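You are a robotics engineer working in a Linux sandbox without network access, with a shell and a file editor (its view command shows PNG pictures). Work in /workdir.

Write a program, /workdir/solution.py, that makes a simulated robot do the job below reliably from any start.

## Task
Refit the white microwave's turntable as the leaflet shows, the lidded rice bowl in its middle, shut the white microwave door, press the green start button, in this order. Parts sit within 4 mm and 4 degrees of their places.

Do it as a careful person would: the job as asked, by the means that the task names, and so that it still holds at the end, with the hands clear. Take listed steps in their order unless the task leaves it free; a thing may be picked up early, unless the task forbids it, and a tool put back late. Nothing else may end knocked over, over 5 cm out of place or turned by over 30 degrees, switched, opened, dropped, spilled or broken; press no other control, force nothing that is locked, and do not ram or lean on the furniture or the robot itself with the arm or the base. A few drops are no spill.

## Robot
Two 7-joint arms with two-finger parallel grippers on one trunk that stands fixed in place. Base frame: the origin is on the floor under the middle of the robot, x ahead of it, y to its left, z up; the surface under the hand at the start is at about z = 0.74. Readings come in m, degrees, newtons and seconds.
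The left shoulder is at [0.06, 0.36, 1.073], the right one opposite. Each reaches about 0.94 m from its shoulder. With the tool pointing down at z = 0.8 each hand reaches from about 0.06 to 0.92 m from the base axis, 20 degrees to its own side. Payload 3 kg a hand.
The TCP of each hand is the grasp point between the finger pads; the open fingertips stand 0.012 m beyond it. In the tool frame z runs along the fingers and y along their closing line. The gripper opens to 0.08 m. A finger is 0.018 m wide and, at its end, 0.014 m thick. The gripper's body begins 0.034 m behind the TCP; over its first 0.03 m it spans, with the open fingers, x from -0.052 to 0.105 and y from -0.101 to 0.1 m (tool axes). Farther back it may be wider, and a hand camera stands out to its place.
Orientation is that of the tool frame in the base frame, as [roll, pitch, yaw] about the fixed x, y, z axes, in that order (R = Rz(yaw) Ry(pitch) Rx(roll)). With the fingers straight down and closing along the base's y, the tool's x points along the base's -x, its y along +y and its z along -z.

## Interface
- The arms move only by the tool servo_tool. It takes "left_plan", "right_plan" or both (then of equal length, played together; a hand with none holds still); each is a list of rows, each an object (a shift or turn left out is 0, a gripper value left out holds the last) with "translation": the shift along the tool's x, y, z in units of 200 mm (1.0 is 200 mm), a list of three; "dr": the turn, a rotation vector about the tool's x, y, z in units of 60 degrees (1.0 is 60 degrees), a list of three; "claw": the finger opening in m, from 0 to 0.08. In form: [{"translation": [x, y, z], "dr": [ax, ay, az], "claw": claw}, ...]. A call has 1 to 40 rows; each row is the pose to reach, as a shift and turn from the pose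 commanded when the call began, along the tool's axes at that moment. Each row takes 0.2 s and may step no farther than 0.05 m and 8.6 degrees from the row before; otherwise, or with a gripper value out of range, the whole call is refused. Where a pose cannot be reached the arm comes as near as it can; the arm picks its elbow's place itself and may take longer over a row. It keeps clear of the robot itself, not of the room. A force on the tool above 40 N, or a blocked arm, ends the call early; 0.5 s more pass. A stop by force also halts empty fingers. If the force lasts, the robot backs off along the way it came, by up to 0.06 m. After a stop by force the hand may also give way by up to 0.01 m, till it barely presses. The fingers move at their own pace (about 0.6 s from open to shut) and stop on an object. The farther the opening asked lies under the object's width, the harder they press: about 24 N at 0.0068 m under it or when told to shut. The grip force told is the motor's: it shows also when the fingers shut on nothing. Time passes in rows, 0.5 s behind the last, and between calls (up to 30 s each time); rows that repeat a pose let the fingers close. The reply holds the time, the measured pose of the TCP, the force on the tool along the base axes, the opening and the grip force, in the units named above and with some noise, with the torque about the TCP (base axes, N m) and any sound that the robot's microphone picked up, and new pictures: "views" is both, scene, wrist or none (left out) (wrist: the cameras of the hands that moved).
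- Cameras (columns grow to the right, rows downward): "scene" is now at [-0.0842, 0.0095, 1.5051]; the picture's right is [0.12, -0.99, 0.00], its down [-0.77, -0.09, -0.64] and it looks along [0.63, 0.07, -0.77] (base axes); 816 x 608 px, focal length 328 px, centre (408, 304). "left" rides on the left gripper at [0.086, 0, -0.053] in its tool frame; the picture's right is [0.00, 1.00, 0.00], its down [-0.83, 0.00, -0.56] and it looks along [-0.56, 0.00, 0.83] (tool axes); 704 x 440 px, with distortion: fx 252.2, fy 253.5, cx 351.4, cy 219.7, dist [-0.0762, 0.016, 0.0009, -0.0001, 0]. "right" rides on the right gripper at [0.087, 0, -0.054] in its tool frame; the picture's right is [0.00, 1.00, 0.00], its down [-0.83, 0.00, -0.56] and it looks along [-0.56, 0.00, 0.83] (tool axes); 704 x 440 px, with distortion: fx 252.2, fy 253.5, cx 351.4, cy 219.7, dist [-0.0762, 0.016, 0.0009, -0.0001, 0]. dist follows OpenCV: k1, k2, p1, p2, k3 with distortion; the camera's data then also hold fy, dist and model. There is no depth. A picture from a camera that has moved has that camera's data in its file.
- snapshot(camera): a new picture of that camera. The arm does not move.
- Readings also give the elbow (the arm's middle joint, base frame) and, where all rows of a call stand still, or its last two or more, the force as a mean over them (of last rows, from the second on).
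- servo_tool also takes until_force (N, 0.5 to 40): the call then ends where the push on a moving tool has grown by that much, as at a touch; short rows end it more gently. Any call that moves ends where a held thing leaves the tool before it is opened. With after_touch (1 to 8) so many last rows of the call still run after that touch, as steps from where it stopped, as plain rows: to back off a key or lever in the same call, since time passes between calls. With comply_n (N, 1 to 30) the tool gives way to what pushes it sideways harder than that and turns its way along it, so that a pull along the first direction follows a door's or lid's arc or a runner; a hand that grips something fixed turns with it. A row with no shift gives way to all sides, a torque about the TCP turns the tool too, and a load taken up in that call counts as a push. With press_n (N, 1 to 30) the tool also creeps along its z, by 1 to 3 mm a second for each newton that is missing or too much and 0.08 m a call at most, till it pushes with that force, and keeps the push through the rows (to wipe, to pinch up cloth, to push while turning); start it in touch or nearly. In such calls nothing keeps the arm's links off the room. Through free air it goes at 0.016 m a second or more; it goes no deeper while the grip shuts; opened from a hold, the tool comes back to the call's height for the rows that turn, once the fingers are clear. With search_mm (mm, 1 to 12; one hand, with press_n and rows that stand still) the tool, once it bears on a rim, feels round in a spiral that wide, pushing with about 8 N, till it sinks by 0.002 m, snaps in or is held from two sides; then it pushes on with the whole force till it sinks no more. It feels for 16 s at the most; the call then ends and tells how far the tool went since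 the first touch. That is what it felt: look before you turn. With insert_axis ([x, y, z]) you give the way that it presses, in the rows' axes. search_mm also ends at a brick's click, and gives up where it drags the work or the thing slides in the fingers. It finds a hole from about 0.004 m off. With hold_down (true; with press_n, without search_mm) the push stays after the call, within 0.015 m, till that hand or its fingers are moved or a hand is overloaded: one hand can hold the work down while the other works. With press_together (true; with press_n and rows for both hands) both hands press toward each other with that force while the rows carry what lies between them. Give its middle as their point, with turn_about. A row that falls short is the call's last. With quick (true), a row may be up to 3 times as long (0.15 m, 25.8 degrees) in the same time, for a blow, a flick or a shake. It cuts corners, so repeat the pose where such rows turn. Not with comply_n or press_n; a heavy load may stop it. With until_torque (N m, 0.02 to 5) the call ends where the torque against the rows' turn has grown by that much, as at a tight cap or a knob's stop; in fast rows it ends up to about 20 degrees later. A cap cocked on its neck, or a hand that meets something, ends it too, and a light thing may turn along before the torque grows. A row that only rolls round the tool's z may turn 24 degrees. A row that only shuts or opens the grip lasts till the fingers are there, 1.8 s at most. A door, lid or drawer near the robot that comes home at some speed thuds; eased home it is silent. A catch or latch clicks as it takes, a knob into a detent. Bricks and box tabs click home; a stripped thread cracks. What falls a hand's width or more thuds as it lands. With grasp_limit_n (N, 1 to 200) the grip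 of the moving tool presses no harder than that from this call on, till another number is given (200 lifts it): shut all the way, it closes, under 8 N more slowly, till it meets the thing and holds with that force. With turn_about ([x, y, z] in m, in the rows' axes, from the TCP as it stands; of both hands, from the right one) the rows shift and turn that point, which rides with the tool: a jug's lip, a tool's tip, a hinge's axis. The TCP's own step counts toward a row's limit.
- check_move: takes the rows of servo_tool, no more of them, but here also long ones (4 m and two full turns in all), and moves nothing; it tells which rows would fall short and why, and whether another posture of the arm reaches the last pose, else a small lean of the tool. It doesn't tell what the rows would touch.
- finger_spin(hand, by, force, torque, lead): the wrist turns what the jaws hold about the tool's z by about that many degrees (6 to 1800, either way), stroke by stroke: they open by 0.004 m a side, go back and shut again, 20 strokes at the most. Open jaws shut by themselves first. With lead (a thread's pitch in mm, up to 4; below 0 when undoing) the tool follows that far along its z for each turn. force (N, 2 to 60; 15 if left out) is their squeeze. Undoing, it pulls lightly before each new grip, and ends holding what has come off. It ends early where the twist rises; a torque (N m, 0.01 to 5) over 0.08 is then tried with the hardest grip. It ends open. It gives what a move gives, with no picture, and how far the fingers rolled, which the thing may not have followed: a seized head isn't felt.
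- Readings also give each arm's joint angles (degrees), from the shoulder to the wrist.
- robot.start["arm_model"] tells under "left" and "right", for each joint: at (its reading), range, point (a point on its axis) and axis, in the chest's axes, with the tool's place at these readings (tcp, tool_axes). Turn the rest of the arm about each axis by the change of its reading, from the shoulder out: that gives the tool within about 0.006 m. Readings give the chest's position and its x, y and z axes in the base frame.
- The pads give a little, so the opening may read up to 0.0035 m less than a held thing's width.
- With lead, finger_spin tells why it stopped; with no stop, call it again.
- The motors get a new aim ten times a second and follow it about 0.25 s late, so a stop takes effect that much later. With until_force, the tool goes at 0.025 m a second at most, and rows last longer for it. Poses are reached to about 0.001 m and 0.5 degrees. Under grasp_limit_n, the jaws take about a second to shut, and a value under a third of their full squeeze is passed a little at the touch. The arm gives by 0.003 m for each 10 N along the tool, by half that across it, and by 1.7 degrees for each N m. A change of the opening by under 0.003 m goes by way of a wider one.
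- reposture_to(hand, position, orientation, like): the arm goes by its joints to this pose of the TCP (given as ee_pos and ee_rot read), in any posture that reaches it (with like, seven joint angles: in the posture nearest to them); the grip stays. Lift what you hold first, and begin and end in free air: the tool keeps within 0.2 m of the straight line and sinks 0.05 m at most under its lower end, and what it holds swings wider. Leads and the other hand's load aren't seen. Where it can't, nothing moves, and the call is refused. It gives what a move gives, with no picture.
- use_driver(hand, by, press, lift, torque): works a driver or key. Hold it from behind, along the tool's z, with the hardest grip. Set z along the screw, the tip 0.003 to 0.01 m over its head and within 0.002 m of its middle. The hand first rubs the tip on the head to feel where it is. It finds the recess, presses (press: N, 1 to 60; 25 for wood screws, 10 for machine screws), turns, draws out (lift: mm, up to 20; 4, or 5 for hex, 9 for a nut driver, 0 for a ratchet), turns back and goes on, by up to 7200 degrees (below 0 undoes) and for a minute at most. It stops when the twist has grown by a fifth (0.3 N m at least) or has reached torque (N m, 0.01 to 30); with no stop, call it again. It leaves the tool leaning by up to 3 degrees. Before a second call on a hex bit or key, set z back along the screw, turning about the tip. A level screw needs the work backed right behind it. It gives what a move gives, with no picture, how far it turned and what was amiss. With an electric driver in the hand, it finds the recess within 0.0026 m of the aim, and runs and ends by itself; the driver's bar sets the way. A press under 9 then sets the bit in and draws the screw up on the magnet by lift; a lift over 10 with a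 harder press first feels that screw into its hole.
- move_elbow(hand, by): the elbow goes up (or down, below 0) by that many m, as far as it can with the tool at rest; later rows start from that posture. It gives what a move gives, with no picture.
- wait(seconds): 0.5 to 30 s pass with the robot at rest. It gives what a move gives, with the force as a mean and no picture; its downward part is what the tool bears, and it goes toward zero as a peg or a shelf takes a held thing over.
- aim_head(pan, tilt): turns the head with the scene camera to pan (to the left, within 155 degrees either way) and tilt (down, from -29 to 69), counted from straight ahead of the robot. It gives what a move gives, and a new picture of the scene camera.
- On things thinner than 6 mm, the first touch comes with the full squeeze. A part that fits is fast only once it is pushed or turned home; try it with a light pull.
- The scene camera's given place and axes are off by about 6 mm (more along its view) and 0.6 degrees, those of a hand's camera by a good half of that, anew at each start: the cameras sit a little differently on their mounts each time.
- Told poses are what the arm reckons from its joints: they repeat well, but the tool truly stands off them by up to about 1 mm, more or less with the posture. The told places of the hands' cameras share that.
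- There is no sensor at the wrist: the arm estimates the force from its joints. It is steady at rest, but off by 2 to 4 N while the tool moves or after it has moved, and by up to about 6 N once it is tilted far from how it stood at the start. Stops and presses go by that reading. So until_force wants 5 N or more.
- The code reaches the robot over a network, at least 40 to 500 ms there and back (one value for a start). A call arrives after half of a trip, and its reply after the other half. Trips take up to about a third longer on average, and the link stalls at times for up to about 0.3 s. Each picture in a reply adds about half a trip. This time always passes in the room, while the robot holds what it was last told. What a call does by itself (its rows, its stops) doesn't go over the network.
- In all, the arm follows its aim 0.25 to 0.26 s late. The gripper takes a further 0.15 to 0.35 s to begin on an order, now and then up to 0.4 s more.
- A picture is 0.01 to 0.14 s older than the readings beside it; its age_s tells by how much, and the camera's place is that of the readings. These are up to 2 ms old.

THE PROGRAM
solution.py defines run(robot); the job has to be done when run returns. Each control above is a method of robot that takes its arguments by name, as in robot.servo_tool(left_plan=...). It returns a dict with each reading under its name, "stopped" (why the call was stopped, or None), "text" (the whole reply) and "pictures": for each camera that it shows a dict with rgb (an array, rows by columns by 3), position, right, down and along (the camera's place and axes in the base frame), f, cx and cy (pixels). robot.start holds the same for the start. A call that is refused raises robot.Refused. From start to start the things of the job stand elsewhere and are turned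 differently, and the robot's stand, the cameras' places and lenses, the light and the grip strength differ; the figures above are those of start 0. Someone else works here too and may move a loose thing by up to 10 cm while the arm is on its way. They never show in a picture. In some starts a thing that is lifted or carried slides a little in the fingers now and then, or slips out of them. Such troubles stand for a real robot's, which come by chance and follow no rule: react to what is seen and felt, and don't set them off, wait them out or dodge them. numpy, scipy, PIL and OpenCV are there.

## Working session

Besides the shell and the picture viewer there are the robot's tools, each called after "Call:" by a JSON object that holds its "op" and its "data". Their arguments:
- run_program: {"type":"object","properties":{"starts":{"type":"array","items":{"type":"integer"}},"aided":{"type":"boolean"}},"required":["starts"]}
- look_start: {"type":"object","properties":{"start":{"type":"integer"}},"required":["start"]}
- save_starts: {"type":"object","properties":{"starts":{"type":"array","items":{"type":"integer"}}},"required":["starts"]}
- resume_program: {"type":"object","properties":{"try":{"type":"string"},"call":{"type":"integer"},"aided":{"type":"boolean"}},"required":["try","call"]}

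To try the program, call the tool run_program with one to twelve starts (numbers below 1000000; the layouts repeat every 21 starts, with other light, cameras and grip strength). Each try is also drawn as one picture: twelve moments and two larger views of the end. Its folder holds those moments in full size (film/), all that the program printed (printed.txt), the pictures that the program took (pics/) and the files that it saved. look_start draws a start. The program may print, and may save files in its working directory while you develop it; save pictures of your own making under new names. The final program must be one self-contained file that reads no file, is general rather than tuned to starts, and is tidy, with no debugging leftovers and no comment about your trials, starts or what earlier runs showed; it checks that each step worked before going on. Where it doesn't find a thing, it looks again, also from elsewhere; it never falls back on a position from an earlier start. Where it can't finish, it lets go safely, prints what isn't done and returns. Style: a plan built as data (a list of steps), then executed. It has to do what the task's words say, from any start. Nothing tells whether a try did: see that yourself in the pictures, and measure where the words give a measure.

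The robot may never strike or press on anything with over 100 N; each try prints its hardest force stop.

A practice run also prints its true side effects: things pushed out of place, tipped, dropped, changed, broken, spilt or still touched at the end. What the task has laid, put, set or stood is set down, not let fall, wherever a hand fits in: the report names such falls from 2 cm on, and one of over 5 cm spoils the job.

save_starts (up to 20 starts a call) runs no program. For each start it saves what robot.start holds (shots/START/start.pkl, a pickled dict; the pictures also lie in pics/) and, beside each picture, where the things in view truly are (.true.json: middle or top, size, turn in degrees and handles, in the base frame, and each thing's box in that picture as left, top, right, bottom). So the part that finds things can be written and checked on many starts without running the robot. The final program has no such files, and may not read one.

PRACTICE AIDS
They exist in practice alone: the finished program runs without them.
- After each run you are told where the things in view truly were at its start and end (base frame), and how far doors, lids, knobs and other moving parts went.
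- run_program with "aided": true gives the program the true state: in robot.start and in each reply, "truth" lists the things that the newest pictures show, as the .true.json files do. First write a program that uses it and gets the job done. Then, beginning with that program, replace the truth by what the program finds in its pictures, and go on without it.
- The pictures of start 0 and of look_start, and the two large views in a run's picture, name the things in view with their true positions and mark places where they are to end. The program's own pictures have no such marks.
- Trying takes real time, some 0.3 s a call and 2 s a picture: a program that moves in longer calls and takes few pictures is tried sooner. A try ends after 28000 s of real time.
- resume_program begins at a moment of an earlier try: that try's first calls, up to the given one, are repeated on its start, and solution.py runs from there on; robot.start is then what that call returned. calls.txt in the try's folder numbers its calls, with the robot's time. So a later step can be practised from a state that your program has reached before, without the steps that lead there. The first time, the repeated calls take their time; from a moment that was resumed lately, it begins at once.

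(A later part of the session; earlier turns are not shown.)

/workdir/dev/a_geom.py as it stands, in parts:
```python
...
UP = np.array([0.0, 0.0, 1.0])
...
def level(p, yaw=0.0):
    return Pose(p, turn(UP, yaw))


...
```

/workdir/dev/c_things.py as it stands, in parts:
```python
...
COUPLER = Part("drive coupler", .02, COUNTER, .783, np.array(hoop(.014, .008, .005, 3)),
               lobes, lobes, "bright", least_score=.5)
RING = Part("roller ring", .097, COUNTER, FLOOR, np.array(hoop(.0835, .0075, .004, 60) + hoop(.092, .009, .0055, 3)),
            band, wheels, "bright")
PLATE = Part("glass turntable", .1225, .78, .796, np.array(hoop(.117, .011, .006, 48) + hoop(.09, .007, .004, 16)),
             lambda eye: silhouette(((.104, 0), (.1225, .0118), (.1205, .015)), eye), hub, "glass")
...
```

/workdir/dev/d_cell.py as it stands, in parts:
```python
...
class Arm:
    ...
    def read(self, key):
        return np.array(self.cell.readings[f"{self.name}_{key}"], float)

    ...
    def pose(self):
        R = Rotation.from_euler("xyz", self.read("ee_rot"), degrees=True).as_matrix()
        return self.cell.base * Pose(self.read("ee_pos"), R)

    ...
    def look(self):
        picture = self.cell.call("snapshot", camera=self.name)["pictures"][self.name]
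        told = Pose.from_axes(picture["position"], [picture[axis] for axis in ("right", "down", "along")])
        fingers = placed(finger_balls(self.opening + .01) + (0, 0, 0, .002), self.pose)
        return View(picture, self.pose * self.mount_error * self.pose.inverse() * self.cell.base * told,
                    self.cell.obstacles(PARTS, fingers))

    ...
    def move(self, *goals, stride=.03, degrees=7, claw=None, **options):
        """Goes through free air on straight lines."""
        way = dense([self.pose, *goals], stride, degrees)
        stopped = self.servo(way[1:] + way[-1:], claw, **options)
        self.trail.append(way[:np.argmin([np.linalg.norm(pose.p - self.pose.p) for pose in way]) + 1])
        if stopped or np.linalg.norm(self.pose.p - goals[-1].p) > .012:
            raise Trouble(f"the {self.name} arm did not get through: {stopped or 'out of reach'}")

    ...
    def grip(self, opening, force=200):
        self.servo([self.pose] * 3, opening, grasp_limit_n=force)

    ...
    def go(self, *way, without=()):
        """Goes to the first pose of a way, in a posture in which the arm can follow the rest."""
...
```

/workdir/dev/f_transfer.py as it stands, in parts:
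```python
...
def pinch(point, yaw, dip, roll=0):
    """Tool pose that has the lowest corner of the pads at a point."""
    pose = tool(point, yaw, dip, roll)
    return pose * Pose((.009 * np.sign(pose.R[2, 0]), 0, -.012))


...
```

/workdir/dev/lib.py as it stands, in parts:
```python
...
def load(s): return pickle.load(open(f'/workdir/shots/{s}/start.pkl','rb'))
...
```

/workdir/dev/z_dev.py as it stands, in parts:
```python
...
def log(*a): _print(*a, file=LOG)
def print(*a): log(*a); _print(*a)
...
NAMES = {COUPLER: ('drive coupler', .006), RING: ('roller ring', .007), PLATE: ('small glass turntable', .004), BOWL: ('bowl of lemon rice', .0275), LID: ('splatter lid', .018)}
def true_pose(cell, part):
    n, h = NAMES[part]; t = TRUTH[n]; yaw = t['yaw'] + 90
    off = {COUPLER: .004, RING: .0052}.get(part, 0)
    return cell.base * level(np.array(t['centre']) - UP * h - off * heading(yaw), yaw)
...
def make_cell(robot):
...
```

```bash
cd /workdir; cat dev/h_job.py dev/z_dev.py dev/x_main.py dev/mk.sh dev/g.sh dev/s.sh dev/c.sh
```

```text
# ---------------------------------------------------------------- the steps

def get_ready(cell, attempt):
    if attempt == 0:
        withdraw_hands(cell)
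    for arm in cell.arms:
        calibrate_camera(arm)
    cell.stand_at(Pose((0, 0, 0)))
    find_microwave(cell)
    return True


def next_trip(cell, kind):
    """A part's best trip, or first one that takes the bowl out of its way; and the transfer that makes it."""
    transfer = kind(cell)
    trip = transfer.choose()
    if trip.cost > 10 and kind.part.seat < BOWL.seat and kind(cell, BOWL).choose().cost + 4 < trip.cost:
        mover = BowlTransfer(cell)
        aside = mover.out_of_the_way()
        if aside.arm and np.linalg.norm(aside.goal.p - mover.place.p) > .02:
            return mover, aside
    return transfer, trip


def fit(kind):
    """The step that brings a part to its seat and looks whether it sits there."""
    part = kind.part

    def act(cell, attempt):
        find(cell, part)
        if kind(cell).done():
            return True
        transfer, trip = next_trip(cell, kind)
        transfer.run(trip)
        return inside(trip.goal) and inspect(cell, part) and kind(cell).done()

    return act


def roomiest(cell, ways):
    """Takes an arm, its fingers shut, to the beginning of the first way that it has room for."""
    for enough in (ROOMY, 0):
        for way, arm in product(ways, cell.arms[::-1]):
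            if arm.plan(way, cell.obstacles())[0] > enough:
                arm.other.park()
                arm.grip(0)
                arm.go(*way)
                cell.sounds.clear()
                return arm, way
    raise Trouble("neither arm has room for the move")


def shut_door(cell, attempt):
    """The fingertips push the door round by its outer face and ease it home."""
    homes = [tool((PANEL - .012, y, .995), 0, dip, 180) for y, dip in product((-.07, -.02), (78, 88))]
    arcs = [[home.turned(UP, -angle, HINGE) for angle in range(97, 3, -3)] for home in homes]
    arm, way = roomiest(cell, [[arc[0] + UP * .07, *arc] for arc in arcs])
    arm.move(*way[1:], stride=.013)
    met = arm.touch(arm.pose + (.03, 0, 0), 15 + 5 * attempt, .002)
    home = met and abs(arm.pose.p[0] - homes[0].p[0]) < .005
    arm.move(arm.pose + (-.04, 0, .01))
    cell.door = SHUT_DOOR if home else OPEN_DOOR
    return home and (cell.heard("click") or attempt > 0)


def press_start(cell, attempt):
    presses = [tool(START_BUTTON, yaw, 12) * Pose((0, 0, -.012)) for yaw in (0, -10, 10)]
    arm, (before, press) = roomiest(cell, [[press + (-.08, 0, 0), press] for press in presses])
    span = (.01, .001)
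    shift, score = search(arm.look(), BUTTON_OUTLINE, Pose((0, 0, 0)), grid(y=span, z=span), (0, .002, .002, 0, 0, 0),
                          "green")
    log('button', shift.p, score)
    if score < .3:
        raise Trouble("the green button was not seen")
    arm.move(press + shift.p + (-.012, 0, 0))
    arm.touch(press + shift.p + (.008, 0, 0), 8 + 3 * attempt, .001)
    arm.move(before)
    return cell.heard("click")


@dataclass
class Step:
    title: str
    act: Callable       # does the step, or a part of it, and tells whether it is then done
    attempts: int


PLAN = [
    Step("find the microwave", get_ready, 2),
    Step("put the drive coupler on the shaft", fit(CouplerTransfer), 8),
    Step("lay the roller ring in its track", fit(RingTransfer), 7),
    Step("set the glass turntable on the coupler", fit(PlateTransfer), 6),
    Step("stand the rice bowl in its middle", fit(BowlTransfer), 6),
    Step("put the lid on the bowl", fit(LidTransfer), 6),
    Step("shut the door", shut_door, 3),
    Step("press the green start button", press_start, 3),
]


def carry_out(cell, step):
    cell.failures.clear()
    for attempt in range(step.attempts):
        try:
            if step.act(cell, attempt):
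                return True
        except Trouble as trouble:
            print(f"{step.title}: {trouble}")
    return False


def run(robot):
    cell = Cell(robot)
    for number, step in enumerate(PLAN):
        if not carry_out(cell, step):
            for arm in cell.arms[:2 * number]:
                with suppress(Trouble):
                    arm.park()
            print("Not done:", "; ".join(step.title for step in PLAN[number:]))
            return
    print("Done.")


import pickle, time, traceback, base64, sys
np.set_printoptions(precision=4, suppress=True, linewidth=200)
META = []; TRUTH = {}; NCALL = [0]; VERBOSE = [True]
_call, _look = Cell.call, Arm.look
LOG = open('log.txt', 'w', buffering=1); _print = print
def log(*a): _print(*a, file=LOG)
def print(*a): log(*a); _print(*a)
def call(self, control, **kw):
    NCALL[0] += 1
    try:
        rep = _call(self, control, **kw)
    except Trouble as t:
        log('  #%d REFUSED' % NCALL[0], t); raise
    for t in rep.get('truth') or []: TRUTH[t['name']] = dict(t, call=NCALL[0])
    h = kw.get('hand') or ('left' if 'left_plan' in kw else 'right' if 'right_plan' in kw else None)
    if h:
        a = getattr(self, h); P = a.pose; z = P.R[:, 2]
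        extra = {k: v for k, v in rep.items() if not k.startswith(('left', 'right', 'chest', 'head', 'stopped in', 'stops so')) and k not in ('t', 'text', 'pictures', 'truth', 'taken') and v}
        log('  #%d %s %s t%.0f' % (NCALL[0], h[0], control[:4], rep['t']), P.p, 'h%.0f d%.0f' % (np.degrees(np.arctan2(z[1], z[0])), P.dip),
              'F', a.read('wrist_force').round(1), 'o%.4f g%.0f' % (a.opening, a.read('grip_force')), 'q', a.posture.round().astype(int).tolist(),
              ('off %.0f' % np.abs(a.posture - kw['like']).max()) if 'like' in kw else '', extra or '')
    return rep
def look(self):
    v = _look(self); c = self.cell
    META.append(dict(call=NCALL[0], hand=self.name, camera=(v.camera.p, v.camera.R), base=(c.base.p, c.base.R), tool=(self.pose.p, self.pose.R), opening=self.opening,
                     by=[sys._getframe(k).f_code.co_name for k in (1, 2)], load=self.load and self.load.name, hold=self.load and (self.hold.p, self.hold.R),
                     truth={k: t for k, t in TRUTH.items() if t['call'] == NCALL[0]}))
    pickle.dump(META, open('meta.pkl', 'wb'))
    return v
Cell.call, Arm.look = call, look
NAMES = {COUPLER: ('drive coupler', .006), RING: ('roller ring', .007), PLATE: ('small glass turntable', .004), BOWL: ('bowl of lemon rice', .0275), LID: ('splatter lid', .018)}
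def true_pose(cell, part):
    n, h = NAMES[part]; t = TRUTH[n]; yaw = t['yaw'] + 90
    off = {COUPLER: .004, RING: .0052}.get(part, 0)
    return cell.base * level(np.array(t['centre']) - UP * h - off * heading(yaw), yaw)
def save_state(cell, tag, step=0):
    pr = lambda P: P and (P.p, P.R)
    st = dict(step=step, call=NCALL[0], readings={k: v for k, v in cell.readings.items() if k not in ('pictures', 'text', 'truth')}, base=pr(cell.base), truth=TRUTH,
              places={p.name: pr(P) for p, P in cell.places.items()}, arms=[(pr(a.mount_error), a.load and a.load.name, pr(a.hold)) for a in cell.arms])
    pickle.dump(st, open('state_%s.pkl' % tag, 'wb')); log('STATE', tag, 'call', NCALL[0], 't', cell.readings['t'], frame_err(cell) if tag == '0' else '')
def make_cell(robot):
    for t in robot.start.get('truth') or []: TRUTH[t['name']] = dict(t, call=0)
    if not STATE: return Cell(robot)
    st = pickle.loads(base64.b64decode(STATE)); TRUTH.update(st['truth']); NCALL[0] = st['call']
    class R: start = st['readings']
    cell = Cell(R); cell.robot = robot; cell.stand_at(Pose(*st['base'])); by = {p.name: p for p in PARTS}
    cell.places = {by[n]: Pose(*P) for n, P in st['places'].items()}
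    for a, (m, l, h) in zip(cell.arms, st['arms']): a.mount_error, a.load, a.hold = Pose(*m), by.get(l), h and Pose(*h)
    return cell
def err(cell, part, P):
    t = TRUTH.get(NAMES[part][0])
    if not t: return ''
    T = true_pose(cell, part)
    h = UP * NAMES[part][1]
    return 'ERR %s %.0f true %s yaw %.0f tilt %s%s' % (((P.apply(h) - T.apply(h)) * 1e3).round(1), wrap(P.yaw - T.yaw, 120), T.p.round(3), T.yaw, t['tilt'], '' if t['call'] == NCALL[0] else ' (old)')
def frame_err(cell):
    return TRUTH and ((cell.base.apply(np.array(TRUTH['white microwave door']['pivot']) * (1, 1, 0) + (.161, -.168, 0)) * 1e3).round(1), round(cell.base.yaw, 2))
def begin(robot):
    cell = make_cell(robot)
    if not STATE:
        withdraw_hands(cell)
        for a in cell.arms: calibrate_camera(a)
        find_microwave(cell)
        log('frame', frame_err(cell))
        save_state(cell, 'begin')
    return cell
def show(cell,a,tag,parts=None):
    v=a.look()
    for p in parts or (PLATE,):
        t=TRUTH[NAMES[p][0]]; c=cell.base.apply(t['centre']); d=turn(UP,-a.pose.heading)@(c-a.pose.p)
        if t['call']==NCALL[0]: log(tag,p.name[-5:],c.round(4),'yaw',t['yaw']+90,'tilt',t['tilt'],t['foot_top_z'],'rel',(d*1e3).round(1),'o %.4f'%a.opening,'F',a.read('wrist_force').round(1),'T',a.read('wrist_torque').round(2))
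    return v
def pin(cell): cell.stand_at(Pose(-(np.array(TRUTH['white microwave door']['pivot'])*(1,1,0)+(.161,-.168,0))))
def run(robot):
    cell=make_cell(robot); t0=time.time(); first=pickle.loads(base64.b64decode(STATE)).get('step',FIRST) if STATE else 0
    for n,step in list(enumerate(PLAN))[first:LAST]:
        log('==',step.title)
        if not carry_out(cell,step): print('NOT DONE',step.title); return
        save_state(cell,str(n),n+1)
    print('DONE real %.0f s cpu %.0f'%(time.time()-t0,time.process_time()))
FIRST=0; LAST=99
_choose=Planner.choose
def choose(self):
    t0=time.process_time(); T=_choose(self)
    if T.arm is None: log('trip NONE',self.place.p.round(3),round(self.place.yaw),'tilt %.0f'%self.place.tilt); return T
    G=self.place*T.grip.pose
    log('trip',T.arm.name,'h%.0f d%.0f'%(G.heading,G.dip),'w',T.grip.width,'drag',T.drag[:2],'to',T.goal.p.round(3),round(T.goal.yaw),'cost %.1f'%T.cost,'%.0fs'%(time.process_time()-t0)); return T
Planner.choose=choose
#!/bin/bash
# mk.sh experiment.py [state.pkl]
cd /workdir/dev; cat [a-h]_*.py z_dev.py $1 > ../solution.py
if [ -n "$2" ]; then echo "STATE='$(base64 -w0 ../runs/$2)'" >> ../solution.py; else echo "STATE=None" >> ../solution.py; fi
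cd /tmp; python3 -c "exec(open(\"/workdir/solution.py\").read())"
#!/bin/bash
# g.sh run [pattern] : compact log
grep -v '^  #\|^survey' /workdir/runs/$1/log.txt | grep -E "${2:-.}" | sed 's/  */ /g; s/\[ /[/g; s/ \]/]/g; s/\([[ -]\)0\./\1./g' | uniq | cut -c1-${W:-150}
#!/bin/bash
# s.sh run 'step words' [pattern]: one step's log
sed -n "/^== .*$2/,/^STATE/p" /workdir/runs/$1/log.txt | grep -v '^survey' | grep -E "${3:-^[^ ]|^   }" | sed 's/q \[[^]]*\]//; s/  */ /g; s/\[ /[/g; s/ \]/]/g; s/\([[ -]\)0\./\1./g; s/; the commanded pose[^"'"'"']*//' | awk '/^ ring \[.*coupler/{print prev, $0; prev=""; next}{if(prev)print prev; prev=$0}END{print prev}' | uniq | cut -c1-${W:-165}
#!/bin/bash
# c.sh from to [n-th last run] : call lines
d=$(ls -d /workdir/runs/*/ | tail -${3:-1} | head -1); [ -d /workdir/runs/$3 -a -n "$3" ] && d=/workdir/runs/$3
grep '^  #' $d/log.txt | awk -v a=$1 -v b=$2 '{n=substr($1,2)+0; if(n>=a&&n<=b)print}' | sed 's/q \[[^]]*\]//; s/  */ /g' | cut -c1-${W:-150}
```

```bash
cd /workdir/dev; for s in 11 7 18; do echo "=== $s"; ./s.sh 040_start$s turntable | head -34; done
```

```text
=== 11
== set the glass turntable on the coupler
 perched [.0106 .0116 .7764] tilt 7.6 .40>0.25
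 perched [-.0479 -. .8099] tilt 8.2 .24>0.19
trip right h-25 d-5 w .008 drag [. .] to [. . .796] 32 cost 4.8 1s
confirm [-.0006 .0013 .] .46 ERR [.6 .6 -.2] 1 true [-.107 -.436 .78] yaw 6 tilt 0
load [.0016 .0012 .0092] tilt .4 .41 ERR [. .4 1.4] -1 true [-.089 -.443 .91] yaw 7 tilt 0
load [-.0073 .0008 -.0014] tilt 8.9 .6 ERR [1.2 -.4 .4] 2 true [-.022 .002 .807] yaw 32 tilt 9  ring [1.3 -1.2] coupler 20 F [-.5 -.3 1.]
load [.0006 .0006 .0016] tilt 7.7 .56 ERR [1.3 .2 .] 2 true [-.001 -. .808] yaw 32 tilt 8  ring [4.4 6.] coupler 20 F [.4 .2 .5]
load [-.0099 .002 -.0017] tilt 3.2 .58 ERR [-. .5 .8] -1 true [-.003 .001 .8] yaw 33 tilt 3  ring [1.4 6.] coupler 20 F [2.3 1.7 7.6]
load [-.0002 -.0001 .0007] tilt 3.0 .63 ERR [-.5 .2 .] -1 true [-.001 .001 .8] yaw 33 tilt 3  ring [1.4 6.] coupler 20 F [-.1 1.3 6.8]
ringfit [.0046 .0048 .782] .25 ERR [3.3 -1.2 -.2] 2 true [.001 .006 .782] yaw -24 tilt 0
load [-.0002 . .0008] tilt 2.7 .63 ERR [-.1 .4 .6] -1 true [.002 -. .799] yaw 33 tilt 3  ring [1.4 6.] coupler 20 F [-3.1 1.4 5.7]
load [-.0001 -.0002 -.0001] tilt 2.7 .63 ERR [-.1 -. .7] -7 true [.002 -. .799] yaw 33 tilt 3  ring [1.4 5.] coupler 20 F [. 4. 4.5]
inspect roller ring [-.0013 .004 .782] -24 .3 ERR [1.3 -1. -.2] 0 true [-.003 .005 .782] yaw -24 tilt 0
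inspect glass turntable [-.0005 -.0003 .796] 29 .43 ERR [.3 -.2 -.2] -4 true [-.001 -. .796] yaw 33 tilt 0
inspect roller ring [-.0012 .004 .782] -24 .3 ERR [1.5 -1. -.2] 0 true [-.003 .005 .782] yaw -24 tilt 0
inspect glass turntable [-.0003 -.0003 .796] 29 .44 ERR [.6 -.2 -.2] -5 true [-.001 -. .796] yaw 33 tilt 0
trip right h9 d-5 w .008 drag [. .] to [. . .796] 20 cost .1 0s
confirm [-.0002 -.0001 .] .45 ERR [.4 -.3 -.2] -4 true [-.001 -. .796] yaw 33 tilt 0
set the glass turntable on the coupler: the fingers met something on their way to the glass turntable
inspect roller ring [-.0015 .0044 .782] -27 .28 ERR [1.1 -.6 -.2] -3 true [-.003 .005 .782] yaw -24 tilt 0
inspect glass turntable [.0037 -.0006 .796] 30 .44 ERR [.5 -.5 -.2] -3 true [.003 -. .796] yaw 33 tilt 0
trip right h6 d-5 w .008 drag [. .] to [. . .796] 24 cost 1.3 0s
confirm [.0002 . .] .43 ERR [.7 -.4 -.2] -2 true [.003 -. .796] yaw 33 tilt 0
set the glass turntable on the coupler: the fingers met something on their way to the glass turntable
inspect roller ring [-.0016 .0047 .782] -27 .27 ERR [1. -.3 -.2] -3 true [-.003 .005 .782] yaw -24 tilt 0
inspect glass turntable [.0034 -.0005 .796] 34 .45 ERR [.3 .5 -.2] 1 true [.003 -.001 .796] yaw 33 tilt 0
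trip right h6 d-5 w .008 drag [. .] to [. . .796] 28 cost 2.8 0s
confirm [-. -.0005 .] .44 ERR [.3 .1 -.2] 2 true [.003 -.001 .796] yaw 33 tilt 0
set the glass turntable on the coupler: the fingers met something on their way to the glass turntable
inspect roller ring [-.0016 .004 .782] -25 .31 ERR [1. -1.1 -.2] -1 true [-.003 .005 .782] yaw -24 tilt 0
inspect glass turntable [.0036 -.0007 .796] 29 .46 ERR [.5 -.6 -.2] -4 true [.003 -. .796] yaw 33 tilt 0
trip right h-3 d-5 w .008 drag [. .] to [. . .796] 32 cost 4.6 0s
confirm [-.0002 -.0003 .] .45 ERR [.3 -.8 -.2] -2 true [.003 -. .796] yaw 33 tilt 0
=== 7
== set the glass turntable on the coupler
 perched [.0053 .0178 .777] tilt 4.5 .24>0.21
trip right h-20 d-5 w .008 drag [. .] to [. . .796] 24 cost 2.6 1s
confirm [-.0017 -.0016 .] .56 ERR [-.4 -. .1] 0 true [-.122 -.441 .78] yaw 0 tilt 0
load [.0004 -.0009 .0071] tilt 1.6 .49 ERR [.6 -.3 1.3] -0 true [-.107 -.449 .908] yaw -1 tilt 2
load [-.0081 .0005 -.0012] tilt 9.0 .73 ERR [-.7 .2 .5] 0 true [-.02 .001 .808] yaw 23 tilt 9  ring [1.5 .1] coupler 20 F [1.7 -.9 -3.5]
load [.0012 .0001 .0039] tilt 7.8 .71 ERR [-.5 -.5 -.2] -1 true [.002 . .809] yaw 24 tilt 8  ring [1.6 3.3] coupler 20 F [.8 -1. -3.3]
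load [-.0096 .0006 -.0009] tilt 2.7 .73 ERR [-.1 .1 .5] -1 true [-.001 . .8] yaw 24 tilt 3  ring [-1.4 4.2] coupler 20 F [3.2 -.7 -.1]
load [.0001 . .0002] tilt 2.6 .72 ERR [.3 .1 .4] -1 true [-.001 . .8] yaw 24 tilt 3  ring [-1.4 4.2] coupler 20 F [.5 -1.5 -.1]
ringfit [.0015 .0041 .782] .45 ERR [3. -.2 .1] -1 true [-.001 .004 .782] yaw -13 tilt 0
inspect roller ring [-.007 .0028 .782] -14 .38 ERR [1.5 .6 .1] -2 true [-.008 .002 .782] yaw -12 tilt 0
inspect glass turntable [-.0022 -.0016 .796] 25 .48 ERR [2.2 -.6 .1] -0 true [-.004 -.001 .796] yaw 25 tilt 0
inspect roller ring [-.0067 .0026 .782] -12 .46 ERR [1.7 .4 .1] -0 true [-.008 .002 .782] yaw -12 tilt 0
inspect glass turntable [-.0022 -.0013 .796] 25 .48 ERR [2.2 -.4 .1] 0 true [-.004 -.001 .796] yaw 25 tilt 0
trip right h5 d-5 w .008 drag [. .] to [. . .796] 20 cost .1 0s
confirm [-.0019 .0001 .] .52 ERR [.3 -.3 .1] -0 true [-.004 -.001 .796] yaw 25 tilt 0
set the glass turntable on the coupler: the fingers met something on their way to the glass turntable
inspect roller ring [-.0068 .0025 .782] -12 .45 ERR [1.7 .3 .1] -0 true [-.008 .002 .782] yaw -12 tilt 0
inspect glass turntable [.0028 -.0013 .796] 24 .48 ERR [1.2 -.4 .1] -1 true [.002 -.001 .796] yaw 25 tilt 0
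trip right h0 d-5 w .008 drag [. .] to [. . .796] 24 cost 1.2 0s
confirm [-.0004 .0012 .] .51 ERR [.8 .8 .1] -1 true [.002 -.001 .796] yaw 25 tilt 0
set the glass turntable on the coupler: the fingers met something on their way to the glass turntable
inspect roller ring [-.0065 .0029 .782] -12 .43 ERR [2. .7 .1] -0 true [-.008 .002 .782] yaw -12 tilt 0
inspect glass turntable [.003 -.0018 .796] 22 .48 ERR [1.4 .2 .1] -2 true [.002 -.002 .796] yaw 24 tilt 0
trip right h6 d-5 w .008 drag [. .] to [. . .796] 16 cost 2.4 0s
confirm [-.0003 .0006 .] .51 ERR [1.1 .8 .1] -2 true [.002 -.002 .796] yaw 24 tilt 0
set the glass turntable on the coupler: the fingers met something on their way to the glass turntable
inspect roller ring [-.0067 .0026 .782] -12 .45 ERR [1.8 .4 .1] -0 true [-.008 .002 .782] yaw -12 tilt 0
inspect glass turntable [.0033 -.0019 .796] 23 .46 ERR [.6 . .1] -2 true [.003 -.002 .796] yaw 25 tilt 0
trip right h-5 d-5 w .008 drag [. .] to [. . .796] 28 cost 3.6 0s
confirm [.0004 .0016 .] .51 ERR [1. 1.6 .1] -2 true [.003 -.002 .796] yaw 25 tilt 0
set the glass turntable on the coupler: the fingers met something on their way to the glass turntable
inspect roller ring [-.0065 .0024 .782] -12 .46 ERR [1.9 .2 .1] -0 true [-.008 .002 .782] yaw -12 tilt 0
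inspect glass turntable [.0033 -.002 .796] 23 .48 ERR [.7 -. .1] -3 true [.003 -.002 .796] yaw 25 tilt 0
=== 18
== set the glass turntable on the coupler
 perched [.0028 .0111 .7893] tilt 4.7 .27>0.22
trip right h-15 d-5 w .008 drag [. .] to [. . .796] 28 cost 3.4 1s
confirm [.0004 -.0023 .] .53 ERR [-. -2.1 .1] 2 true [-.061 -.434 .78] yaw 7 tilt 0
load [-.0018 -.004 -.0002] tilt 5.0 .47 ERR [-1.1 -5.8 5.8] 0 true [-.045 -.44 .896] yaw 5 tilt 8
load [-.0013 -.0014 -.0005] tilt 7.6 .65 ERR [1.5 -2.5 1.] 3 true [-.017 .002 .806] yaw 24 tilt 7  ring [1.5 -.4] coupler 19 F [-2.6 2. -.8]
load [-.0001 .0002 .0014] tilt 6.9 .61 ERR [.9 -2.3 .7] 3 true [-. .002 .807] yaw 24 tilt 7  ring [.5 -.4] coupler 19 F [-1.9 1.5 -2.2]
load [-.0012 -.001 -.0029] tilt 2.2 .67 ERR [1.5 -1.9 .8] 2 true [-. .002 .799] yaw 24 tilt 2  ring [-.5 -.4] coupler 19 F [-.4 1.4 4.2]
load [-. .0002 .] tilt 2.2 .66 ERR [1.5 -1.8 .9] 2 true [-. .002 .799] yaw 24 tilt 2  ring [-.5 -.4] coupler 19 F [1.3 2. 4.3]
ringfit [.0043 -.0028 .782] .41 ERR [4.8 -2.4 .1] -1 true [-. -. .782] yaw -11 tilt 0
load [.0001 -.0001 .0001] tilt 2.2 .71 ERR [1.5 -1.7 .8] 0 true [-. .002 .799] yaw 24 tilt 2  ring [-.5 -.4] coupler 19 F [-1.5 .3 6.3]
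load [-. -. .0001] tilt 2.2 .7 ERR [1.5 -1.8 .9] 0 true [-. .002 .799] yaw 24 tilt 2  ring [-.5 -.4] coupler 19 F [-1.5 .3 6.4]
inspect roller ring [.0018 -.0035 .782] -12 .42 ERR [2.2 -3.1 .1] -1 true [-. -. .782] yaw -11 tilt 0
inspect glass turntable [.0005 -.0008 .796] 25 .49 ERR [1.9 -2.4 .1] 1 true [-.001 .002 .796] yaw 24 tilt 0
inspect roller ring [.0019 -.0036 .782] -12 .42 ERR [2.4 -3.3 .1] -1 true [-. -. .782] yaw -11 tilt 0
inspect glass turntable [.0005 -.0008 .796] 25 .49 ERR [1.9 -2.4 .1] 0 true [-.001 .002 .796] yaw 24 tilt 0
trip right h5 d-5 w .008 drag [. .] to [. . .796] 20 cost .1 0s
confirm [.0006 .0013 .] .45 ERR [2.5 -1.1 .1] -0 true [-.001 .002 .796] yaw 24 tilt 0
set the glass turntable on the coupler: the fingers met something on their way to the glass turntable
inspect roller ring [.0017 -.0035 .782] -11 .43 ERR [2.2 -3.1 .1] -1 true [-. -. .782] yaw -11 tilt 0
inspect glass turntable [.0034 -.0005 .796] 25 .49 ERR [1.8 -3.2 .1] 1 true [.002 .003 .796] yaw 24 tilt 0
trip right h9 d-5 w .008 drag [. .] to [. . .796] 16 cost 1.2 0s
confirm [.001 .0013 .] .47 ERR [2.9 -1.9 .1] 1 true [.002 .003 .796] yaw 24 tilt 0
set the glass turntable on the coupler: the fingers met something on their way to the glass turntable
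inspect roller ring [.0018 -.0032 .782] -11 .46 ERR [2.3 -2.8 .1] -1 true [-. -. .782] yaw -11 tilt 0
inspect glass turntable [.0037 -.0007 .796] 24 .49 ERR [2.1 -2.4 .1] -1 true [.002 .002 .796] yaw 24 tilt 0
trip right h-0 d-5 w .008 drag [. .] to [. . .796] 24 cost 2.3 0s
confirm [.0008 .0005 .] .47 ERR [2.9 -1.8 .1] 1 true [.002 .002 .796] yaw 24 tilt 0
set the glass turntable on the coupler: the fingers met something on their way to the glass turntable
inspect roller ring [.0017 -.0036 .782] -11 .42 ERR [2.1 -3.2 .1] -1 true [-. -. .782] yaw -11 tilt 0
inspect glass turntable [.0038 -.0012 .796] 26 .49 ERR [1.2 -2.8 .1] 2 true [.003 .002 .796] yaw 24 tilt 0
trip right h-2 d-5 w .008 drag [. .] to [. . .796] 28 cost 3.8 0s
confirm [.0005 .0007 .] .47 ERR [1.7 -2.1 .1] 3 true [.003 .002 .796] yaw 24 tilt 0
set the glass turntable on the coupler: the fingers met something on their way to the glass turntable
```

```bash
cd /workdir/dev; for s in 17 20 4 14; do echo "=== $s"; ./g.sh 040_start$s '^STATE 0|^inspect'; done; ls ../runs/040_start17
```

```text
=== 17
STATE 0 call 15 t 24.4 (array([-2.1, 1.5, -.]), np.float64(0.26))
inspect drive coupler [.0005 -.0004 .783] 20 .71 ERR [3.4 -1.6 .] 1 true [-.003 .001 .783] yaw 19 tilt 0
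inspect roller ring [.0004 -.0009 .782] -10 .62 ERR [2.6 -1.3 .] -0 true [-.002 . .782] yaw -10 tilt 0
inspect roller ring [-.0004 -.001 .782] -12 .39 ERR [1.8 -.4 .] -2 true [-.002 -.001 .782] yaw -10 tilt 0
inspect glass turntable [.0021 .0004 .796] 23 .61 ERR [3.2 -1.1 .] 1 true [-.001 .001 .796] yaw 22 tilt 0
inspect rice bowl [.0026 .0005 .8006] 0 .72 ERR [2.6 -.9 .1] 4 true [-. .001 .8] yaw -4 tilt 0
inspect lid [.0024 .001 .849] 0 .76 ERR [1.4 -.5 .] 29 true [.001 .001 .849] yaw -29 tilt 0
=== 20
STATE 0 call 16 t 25.2 (array([-. , -.7, -.1]), np.float64(0.08))
inspect drive coupler [.0004 -.0001 .783] 20 .69 ERR [1.2 1. .1] 1 true [-.001 -.001 .783] yaw 19 tilt 0
inspect roller ring [-.0011 .0006 .782] 11 .64 ERR [-.7 .5 .1] -0 true [-. . .782] yaw -109 tilt 0
inspect roller ring [. .0016 .782] 11 .51 ERR [-.7 -.5 .1] 0 true [.001 .002 .782] yaw -109 tilt 0
inspect glass turntable [.001 -.0017 .796] 20 .56 ERR [-. 1. .1] 0 true [.001 -.003 .796] yaw 20 tilt 0
inspect rice bowl [-.0009 -.0004 .8006] 0 .72 ERR [.1 .4 .2] -25 true [-.001 -.001 .8] yaw 25 tilt 0
inspect lid [-.0026 .0001 .849] 0 .69 ERR [-1.6 .9 .1] -55 true [-.001 -.001 .849] yaw -65 tilt 0
=== 4
STATE 0 call 10 t 22.6 (array([-.6, .5, .]), np.float64(0.25))
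inspect drive coupler [.0004 -.0007 .783] 11 .68 ERR [1. -.5 -.] 0 true [-.001 -. .783] yaw 10 tilt 0
inspect roller ring [-.0013 -.0005 .782] -9 .63 ERR [1.4 .1 -.] 0 true [-.003 -.001 .782] yaw -10 tilt 0
inspect roller ring [-.0018 .0017 .782] -13 .45 ERR [.9 -1. -.] -0 true [-.003 .003 .782] yaw -13 tilt 0
inspect glass turntable [-.0038 -.0006 .796] 17 .55 ERR [.9 -.1 -.] -1 true [-.005 -.001 .796] yaw 18 tilt 0
inspect roller ring [-.0018 .0017 .782] -13 .46 ERR [.9 -.9 -.] -0 true [-.003 .003 .782] yaw -13 tilt 0
inspect glass turntable [-.0023 -.0004 .796] 18 .55 ERR [2.3 .1 -.] -0 true [-.005 -.001 .796] yaw 18 tilt 0
inspect rice bowl [.0017 .0004 .8006] 0 .7 ERR [1.3 -.1 .1] -34 true [. .001 .801] yaw 34 tilt 0
inspect lid [.0005 -. .849] 0 .71 ERR [.1 -.5 -.] 49 true [. .001 .849] yaw -49 tilt 0
=== 14
STATE 0 call 19 t 39.3 (array([-1.3, .8, -.]), np.float64(0.17))
inspect drive coupler [.0007 -.0008 .783] 21 .66 ERR [2.3 -1.5 .] 1 true [-.002 .001 .783] yaw -100 tilt 0
inspect roller ring [-.0026 .0055 .782] -10 .5 ERR [-1.3 5.8 .] 1 true [-.001 -. .782] yaw -11 tilt 0
inspect roller ring [.0004 -.0007 .782] -10 .58 ERR [1.8 -.5 .] 1 true [-.001 -. .782] yaw -11 tilt 0
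inspect roller ring [.0017 -.0014 .782] -11 .39 ERR [2. -1.2 .] 0 true [-. -. .782] yaw -11 tilt 0
inspect glass turntable [.0017 .0001 .796] 31 .53 ERR [3. -.7 .] -0 true [-.001 .001 .796] yaw 31 tilt 0
inspect rice bowl [.0021 -.0002 .8006] 0 .7 ERR [1.4 -1. .1] 2 true [.001 .001 .8] yaw -2 tilt 0
inspect lid [.0018 -.0001 .849] 0 .69 ERR [1.1 -.8 .] 48 true [.001 .001 .849] yaw -48 tilt 0
calls.txt
film
film.png
log.txt
meta.pkl
pics
printed.txt
solution.py
state_0.pkl
state_1.pkl
state_2.pkl
state_3.pkl
state_4.pkl
state_5.pkl
state_6.pkl
state_7.pkl
```

```bash
cd /workdir/dev; grep -n -B22 -A3 'ringfit' ../runs/040_start7/log.txt | sed 's/q \[[^]]*\]//; s/  */ /g' | grep '#\|ringfit' | cut -c1-130; grep -A8 ringfit ../runs/040_start7/log.txt | sed 's/q \[[^]]*\]//; s/  */ /g' | cut -c1-130 | tail -6;  for s in 7 11 18; do ./g.sh 040_start$s '^STATE|^inspect drive'; done; tail -3 ../runs/040_start17/printed.txt
```

```text
152- #127 r serv t266 [-0.2475 -0.394 0.831 ] h-20 d30 F [ 2.5 -1.9 -2.7] o0.0795 g0 
153- #128 r serv t267 [-0.2321 -0.3929 0.8123] h-24 d30 F [ 2.6 -2.4 -4.1] o0.0795 g0 
154- #129 r serv t270 [-0.2007 -0.4069 0.8121] h-24 d30 F [ 1. -2.2 -2.8] o0.0795 g0 
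155- #130 r serv t273 [-0.2001 -0.407 0.812 ] h-24 d29 F [ 2.5 -2.8 -3.4] o0.0091 g26 
156- #131 r serv t277 [-0.2003 -0.4074 0.8494] h-24 d1 F [ 2.6 -1.4 -11.7] o0.0083 g25 
157- #132 r serv t279 [-0.2009 -0.407 0.9148] h-24 d-0 F [ 3.1 -2.7 -11.1] o0.0083 g26 
159- #134 r serv t282 [-0.2911 -0.3491 0.9147] h-45 d0 F [ 3.1 -1.7 -10.2] o0.0085 g25 
160- #135 r serv t290 [-0.1078 -0.0036 0.8625] h2 d0 F [ 3.1 -3. -10.3] o0.0070 g26 
161- #136 r serv t292 [-0.108 -0.0035 0.8618] h2 d0 F [ 3.6 -3.6 -10.3] o0.0109 g16 
162- #137 r serv t297 [-0.1159 0.0008 0.8262] h0 d24 F [ 1.7 -0.9 -3.5] o0.0099 g16 
165- #139 r serv t301 [-0.0944 -0.001 0.8244] h0 d26 F [ 0.8 -1. -3.3] o0.0107 g17 
168- #141 r serv t304 [-0.0954 -0.0005 0.8089] h-0 d37 F [ 3.2 -0.7 -0.1] o0.0178 g18 
171- #143 r serv t306 [-0.0951 -0.0004 0.8086] h-0 d37 F [ 0.5 -1.5 -0.1] o0.0178 g18 
174:ringfit [0.0015 0.0041 0.782 ] 0.45 ERR [ 3. -0.2 0.1] -1 true [-0.001 0.004 0.782] yaw -13 tilt 0
175- #145 r serv t308 [-0.0917 -0.001 0.8107] h-0 d37 F [ 1.2 -1.6 -1.6] o0.0253 g0 
176- #146 r serv t314 [-0.1518 -0.0004 0.8227] h-0 d37 F [ 4.1 -0.7 -4. ] o0.0258 g0 
177- #147 r serv t317 [-0.1308 0.0003 0.8621] h0 d20 F [ 2.1 -2.9 -3.5] o0.0258 g0 
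 #147 r serv t317 [-0.1308 0.0003 0.8621] h0 d20 F [ 2.1 -2.9 -3.5] o0.0258 g0 
 #148 r serv t320 [-0.1307 0.0003 0.8622] h0 d20 F [ 2.1 -2.7 -3.4] o0.0798 g0 
inspect roller ring [-0.007 0.0028 0.782 ] -14 0.38 ERR [1.5 0.6 0.1] -2 true [-0.008 0.002 0.782] yaw -12 tilt 0
inspect glass turntable [-0.0022 -0.0016 0.796 ] 25 0.48 ERR [ 2.2 -0.6 0.1] -0 true [-0.004 -0.001 0.796] yaw 25 tilt 0
 #150 r serv t322 [-0.1297 -0.0007 0.8613] h0 d20 F [ 2. -2.7 -2.6] o0.0798 g0 
inspect roller ring [-0.0067 0.0026 0.782 ] -12 0.46 ERR [1.7 0.4 0.1] -0 true [-0.008 0.002 0.782] yaw -12 tilt 0
STATE 0 call 15 t 24.6 (array([-1.4, .1, -.1]), np.float64(0.05))
inspect drive coupler [-.0004 -.0003 .783] 21 .68 ERR [1.7 . .1] 1 true [-.002 -. .783] yaw 20 tilt 0
STATE 1 call 79 t 168.3 
STATE 2 call 122 t 252.3 
STATE 0 call 17 t 33.2 (array([-.9, .9, .2]), np.float64(0.16))
inspect drive coupler [.0001 -.0001 .783] 20 .58 ERR [1.7 -.6 -.2] -0 true [-.002 .001 .783] yaw 20 tilt 0
STATE 1 call 87 t 190.6 
STATE 2 call 128 t 275.6 
STATE 0 call 15 t 27.5 (array([-1.4, 3.6, -.1]), np.float64(0.4))
inspect drive coupler [.0002 .0007 .783] 20 .68 ERR [2.4 -2.6 .1] 0 true [-.002 .003 .783] yaw 19 tilt 0
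STATE 1 call 91 t 217.6 
STATE 2 call 125 t 289.5 
DONE real 1010 s cpu 98
```

```bash
cd /workdir/dev; cat > x_nudge.py <<'E'
def sh(cell,a,tag):
    a.look(); o=true_pose(cell,COUPLER).p
    log(tag,'tcp',(a.pose.p*1e3).round(1),'F',a.read('wrist_force').round(1),*[(n,((true_pose(cell,p).p-o)*1e3).round(1)[:2].tolist(),TRUTH[NAMES[p][0]]['tilt'],round(true_pose(cell,p).yaw)) for n,p in (('R',RING),('P',PLATE))])
def run(robot):
    cell=make_cell(robot); cell.readings.update(robot.start); a=cell.right
    cell.places[PLATE]=level((0,0,.796))
    sh(cell,a,'begin')
    a.grip(0)
    for x,depth,shift in ((-.09,.006,(.006,-.002,0)),(-.025,.0015,(-.004,.003,0)),(-.09,.006,(0,.003,0)),(-.025,.003,(.002,-.004,0)),(-.09,.006,(-.003,0,0))):
        P=pinch((x,0,.8006),0,42)
        a.go(P+UP*.02,P,without=[PLATE,RING,COUPLER])
        a.move(P+UP*.003,stride=.006); sh(cell,a,'over %s'%x)
        a.move(P+UP*-depth,stride=.002); sh(cell,a,'down')
        a.move(P+UP*-depth+shift,stride=.002); sh(cell,a,'shift %s'%(shift,))
        a.move(P+UP*.003+shift,stride=.002); sh(cell,a,'up')
E
./mk.sh x_nudge.py 040_start7/state_2.pkl; sed -n '147,151p' ../runs/040_start7/calls.txt | cut -c1-100
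```

```text
147 317.2 s servo_tool
148 319.5 s servo_tool
149 319.6 s snapshot
150 321.5 s servo_tool
151 321.6 s snapshot
```

Call:
{"op": "resume_program", "data": {"try": "040_start7", "call": 148, "aided": true}}

```text
start 7: the program crashed; ended at 368 s after 41 calls; force stops 0; side effects: none; picture: runs/041_start7/film.png
truly, at the start (base frame, m): roller ring middle [0.533, 0.115, 0.747], turned -82.0 degrees; small glass turntable middle [0.61, -0.381, 0.784], turned -90.0 degrees; bowl of lemon rice middle [0.442, -0.074, 0.767], turned -90.0 degrees; splatter lid middle [0.506, -0.207, 0.758], turned -90.0 degrees; drive coupler middle [0.59, 0.02, 0.746], turned -82.0 degrees; white microwave door middle [0.402, 0.215, 0.89], turned to 90.0 degrees (shut 0.0, open 90.0); green start button middle [0.566, -0.185, 0.812], slid to -0.0 (shut 0.0, open 0.003); white microwave time dial middle [0.559, -0.163, 0.89], turned to 0.0 degrees (shut 0.0, open 300.0); turntable leaflet middle [0.725, -0.004, 1.153], turned -89.0 degrees; red stop button middle [0.566, -0.141, 0.812], slid to -0.0 (shut 0.0, open 0.003); drying stand middle [0.61, -0.381, 0.76], turned -90.0 degrees
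truly, at the end (base frame, m): roller ring middle [0.737, 0.061, 0.789], turned -102.0 degrees; small glass turntable middle [0.728, 0.059, 0.8], turned -62.0 degrees; bowl of lemon rice middle [0.442, -0.074, 0.767], turned -90.0 degrees; splatter lid middle [0.506, -0.207, 0.758], turned -90.0 degrees; drive coupler middle [0.734, 0.062, 0.789], turned -63.0 degrees; white microwave door middle [0.402, 0.215, 0.89], turned to 90.0 degrees (shut 0.0, open 90.0); green start button middle [0.566, -0.185, 0.812], slid to -0.0 (shut 0.0, open 0.003); red stop button middle [0.566, -0.141, 0.812], slid to -0.0 (shut 0.0, open 0.003); white microwave time dial middle [0.559, -0.163, 0.89], turned to 0.0 degrees (shut 0.0, open 300.0); turntable leaflet middle [0.725, -0.004, 1.153], turned -89.0 degrees; drying stand middle [0.608, -0.38, 0.76], turned -91.0 degrees
truly, parts that move: white microwave door turns from 0 (shut) to 90 (open) degrees: 90 at the start, 90 to 90 on the way, 90 at the end; green start button slides from 0 (shut) to 3 (open) mm: -0 at the start, -0 to -0 on the way, -0 at the end; white microwave time dial turns from 0 (shut) to 300 (open) degrees: 0 at the start, 0 to 0 on the way, 0 at the end; red stop button slides from 0 (shut) to 3 (open) mm: -0 at the start, -0 to -0 on the way, -0 at the end
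Traceback (most recent call last):
  File "solution.py", line 1772, in run
    a.go(P+UP*.02,P,without=[PLATE,RING,COUPLER])
    ~~~~^^^^^^^^^^^^^^^^^^^^^^^^^^^^^^^^^^^^^^^^^
  File "solution.py", line 778, in go
    self.travel(posture)
    ~~~~~~~~~~~^^^^^^^^^
  File "solution.py", line 745, in travel
    raise Trouble(f"the {self.name} arm could not take up its posture")
<run_path>.Trouble: the right arm could not take up its posture
```

```bash
cd /workdir/dev; W=200 ./g.sh 041_start7; grep REFUSED ../runs/041_start7/log.txt | head -3 | cut -c1-300;  grep '#' ../runs/041_start7/log.txt | grep -v REF | tail -4 | cut -c1-200
```

```text
begin tcp [-130.6 -.2 862.3] F [2.1 -2.7 -3.4] ('R', [-6.4, 2.6], 0, -12) ('P', [-2.3, -.5], 0, 25)
over -.09 tcp [-92.8 -.2 818.] F [2.5 -.8 -1.3] ('R', [-6.4, 2.6], 0, -12) ('P', [-2.3, -.5], 0, 25)
down tcp [-92.3 .5 814.1] F [1.4 -1.5 8.8] ('R', [-6.4, 2.6], 0, -12) ('P', [-2.3, -.5], 2, 25)
shift (0.006, -.002, 0) tcp [-88.3 -1.2 810.4] F [.6 .5 8.1] ('R', [-1.4, 2.6], 5, -12) ('P', [.7, -1.5], 10, 25)
up tcp [-86.6 -2.8 815.6] F [1.7 -.2 2.1] ('R', [-.4, 1.6], 0, -12) ('P', [2.7, -1.5], 0, 25)
over -.025 tcp [-27.5 .5 817.9] F [1.7 -1.1 -2.7] ('R', [-.4, 1.6], 0, -12) ('P', [-.3, -1.5], 0, 26)
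down tcp [-28.1 .2 816.2] F [1.5 -1. 1.3] ('R', [-.4, 1.6], 0, -12) ('P', [-.3, -1.5], 0, 26)
shift (-.004, .003, 0) tcp [-31.9 4.2 816.2] F [1.9 -1.8 6.8] ('R', [-.4, 1.6], 0, -12) ('P', [-.3, -1.5], 0, 26)
up tcp [-32.1 2.6 816.] F [1.4 -.6 2.3] ('R', [-.4, 1.6], 0, -12) ('P', [-.3, -1.5], 0, 26)
over -.09 tcp [-93.2 .2 819.] F [2.6 .1 -2.3] ('R', [-.4, 1.6], 0, -12) ('P', [-1.3, -1.5], 0, 26)
down tcp [-92.7 .6 811.4] F [1.5 -1.2 5.1] ('R', [-.4, 1.6], 1, -12) ('P', [-1.3, -.5], 6, 26)
shift (0, .003, 0) tcp [-92.9 2.6 810.1] F [2.5 -1.9 4.5] ('R', [.6, 2.6], 4, -12) ('P', [-2.3, 1.5], 9, 26)
up tcp [-92.7 3.1 815.8] F [3.1 -1. -1.] ('R', [1.6, 2.6], 0, -12) ('P', [-1.3, 1.5], 0, 26)
  #160 r repo t364 [-0.1882 -0.0398  0.8353] h0 d42 F [ 1.2 -2.  -1.9] o0.0000 g20 q [101, 57, -61, 129, -23, -12, -90] off 23 
  #161 r repo t365 [-0.1881 -0.0398  0.8353] h0 d42 F [ 0.7 -1.5 -2.7] o0.0000 g21 q [101, 57, -61, 129, -24, -12, -90] off 23 
  #162 r repo t366 [-0.1881 -0.0399  0.8352] h0 d42 F [ 1.5 -1.7 -2.3] o0.0000 g20 q [101, 57, -61, 129, -24, -12, -90] off 23 
  #163 r repo t368 [-0.1879 -0.0396  0.8351] h0 d42 F [ 1.9 -1.5 -2.5] o0.0000 g21 q [100, 57, -61, 129, -24, -11, -90] off 23 
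```

```bash
cd /workdir; ls runs/041_start7/pics | head -40 | tr '\n' ' '; grep '#' runs/041_start7/log.txt | sed -n '7,16p' | sed 's/  */ /g' | cut -c1-200; cat dev/v.py
```

```text
182_right.json 182_right.png 186_right.json 186_right.png 188_right.json 188_right.png 190_right.json 190_right.png 193_right.json 193_right.png 201_right.json 201_right.png 203_right.json 203_right.png 205_right.json 205_right.png 208_right.json 208_right.png 211_right.json 211_right.png 213_right.json 213_right.png 215_right.json 215_right.png 217_right.json 217_right.png  #134 r serv t334 [-0.2063 -0.0436 0.8629] h-0 d42 F [ 3.1 -1. -2.5] o0.0000 g21 q [23, 25, 20, 125, -106, 37, -47] 
 #135 r repo t336 [-0.2183 -0.0643 0.867 ] h-6 d64 F [-1.4 -0.4 -2.7] o0.0000 g20 q [53, 20, -16, 130, -49, 17, -75] off 2 
 #136 r repo t338 [-0.222 -0.0364 0.8148] h-1 d62 F [-0.4 -1.1 -1. ] o0.0000 g20 q [73, 34, -33, 128, -33, 5, -84] off 3 
 #137 r repo t339 [-0.2009 0.004 0.8362] h6 d49 F [ 0.9 -1.9 -1.5] o0.0000 g21 q [93, 47, -51, 126, -17, -7, -93] off 5 
 #138 r repo t340 [-0.1878 -0.0395 0.8358] h0 d42 F [ 1.2 -0.4 -2.7] o0.0000 g21 q [100, 57, -60, 130, -18, -12, -95] off 17 
 #139 r serv t342 [-0.0281 -0.0012 0.8351] h-0 d42 F [ 1.3 -1.9 -3.3] o0.0000 g20 q [69, 60, -44, 96, -23, 1, -102] 
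 #140 r serv t344 [-0.0275 0.0005 0.8179] h-0 d42 F [ 1.7 -1.1 -2.7] o0.0000 g20 q [69, 62, -44, 94, -23, 0, -101] 
 #142 r serv t346 [-0.0281 0.0002 0.8162] h0 d42 F [ 1.5 -1. 1.3] o0.0000 g20 q [69, 63, -44, 94, -23, 0, -101] 
 #144 r serv t347 [-0.0319 0.0042 0.8162] h0 d41 F [ 1.9 -1.8 6.8] o0.0000 g20 q [71, 63, -46, 95, -23, 0, -100] 
 #146 r serv t349 [-0.0321 0.0026 0.816 ] h-0 d42 F [ 1.4 -0.6 2.3] o0.0000 g21 q [70, 62, -44, 95, -23, 0, -100] 
from lib import *
V={v.call:v for v in views(sys.argv[1]+'*')}
ks=[int(k) for k in sys.argv[2].split(',')]; ks=[list(V)[k] if k<0 else k for k in ks]
ims=[]
for k in ks:
    v=V[k]; items=[(p.outline(v,true_pose(v,p)),true_pose(v,p)) for p in PARTS if true_pose(v,p)] if len(sys.argv)>3 else []
    ims.append(draw(v,items or [(circle(.001,0),Pose([0,0,0]))],zoom=1,pad=5000))
sheet(ims,2,labels=ks)
```

```bash
cd /workdir; python3 -c "
from PIL import Image
ims=[Image.open('runs/041_start7/pics/%d_right.png'%k).crop((150,40,550,340)).resize((600,450)) for k in (203,205)]
S=Image.new('RGB',(1200,450))
for i,m in enumerate(ims): S.paste(m,(600*i,0))
S.save('/tmp/a.png')
import pickle
for m in pickle.load(open('runs/041_start7/meta.pkl','rb')): print(m['call'],[(k[-5:],t['centre']) for k,t in m['truth'].items() if 'glass' in k or 'coupler' in k])
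"
```

```text
123 [('table', [0.728, 0.059, 0.8]), ('upler', [0.734, 0.061, 0.789])]
127 [('table', [0.728, 0.059, 0.8]), ('upler', [0.734, 0.061, 0.789])]
129 [('table', [0.728, 0.059, 0.802]), ('upler', [0.734, 0.061, 0.789])]
131 [('table', [0.731, 0.058, 0.808]), ('upler', [0.734, 0.061, 0.789])]
133 [('table', [0.733, 0.058, 0.8]), ('upler', [0.734, 0.061, 0.789])]
141 [('table', [0.73, 0.058, 0.8]), ('upler', [0.734, 0.061, 0.789])]
143 [('table', [0.73, 0.058, 0.8]), ('upler', [0.734, 0.061, 0.789])]
145 [('table', [0.73, 0.058, 0.8]), ('upler', [0.734, 0.061, 0.789])]
147 [('table', [0.73, 0.058, 0.8]), ('upler', [0.734, 0.061, 0.789])]
150 [('table', [0.729, 0.058, 0.8]), ('upler', [0.734, 0.061, 0.789])]
152 [('table', [0.729, 0.059, 0.805]), ('upler', [0.734, 0.061, 0.789])]
154 [('table', [0.728, 0.061, 0.806]), ('upler', [0.734, 0.061, 0.789])]
156 [('table', [0.729, 0.061, 0.8]), ('upler', [0.734, 0.061, 0.789])]
```

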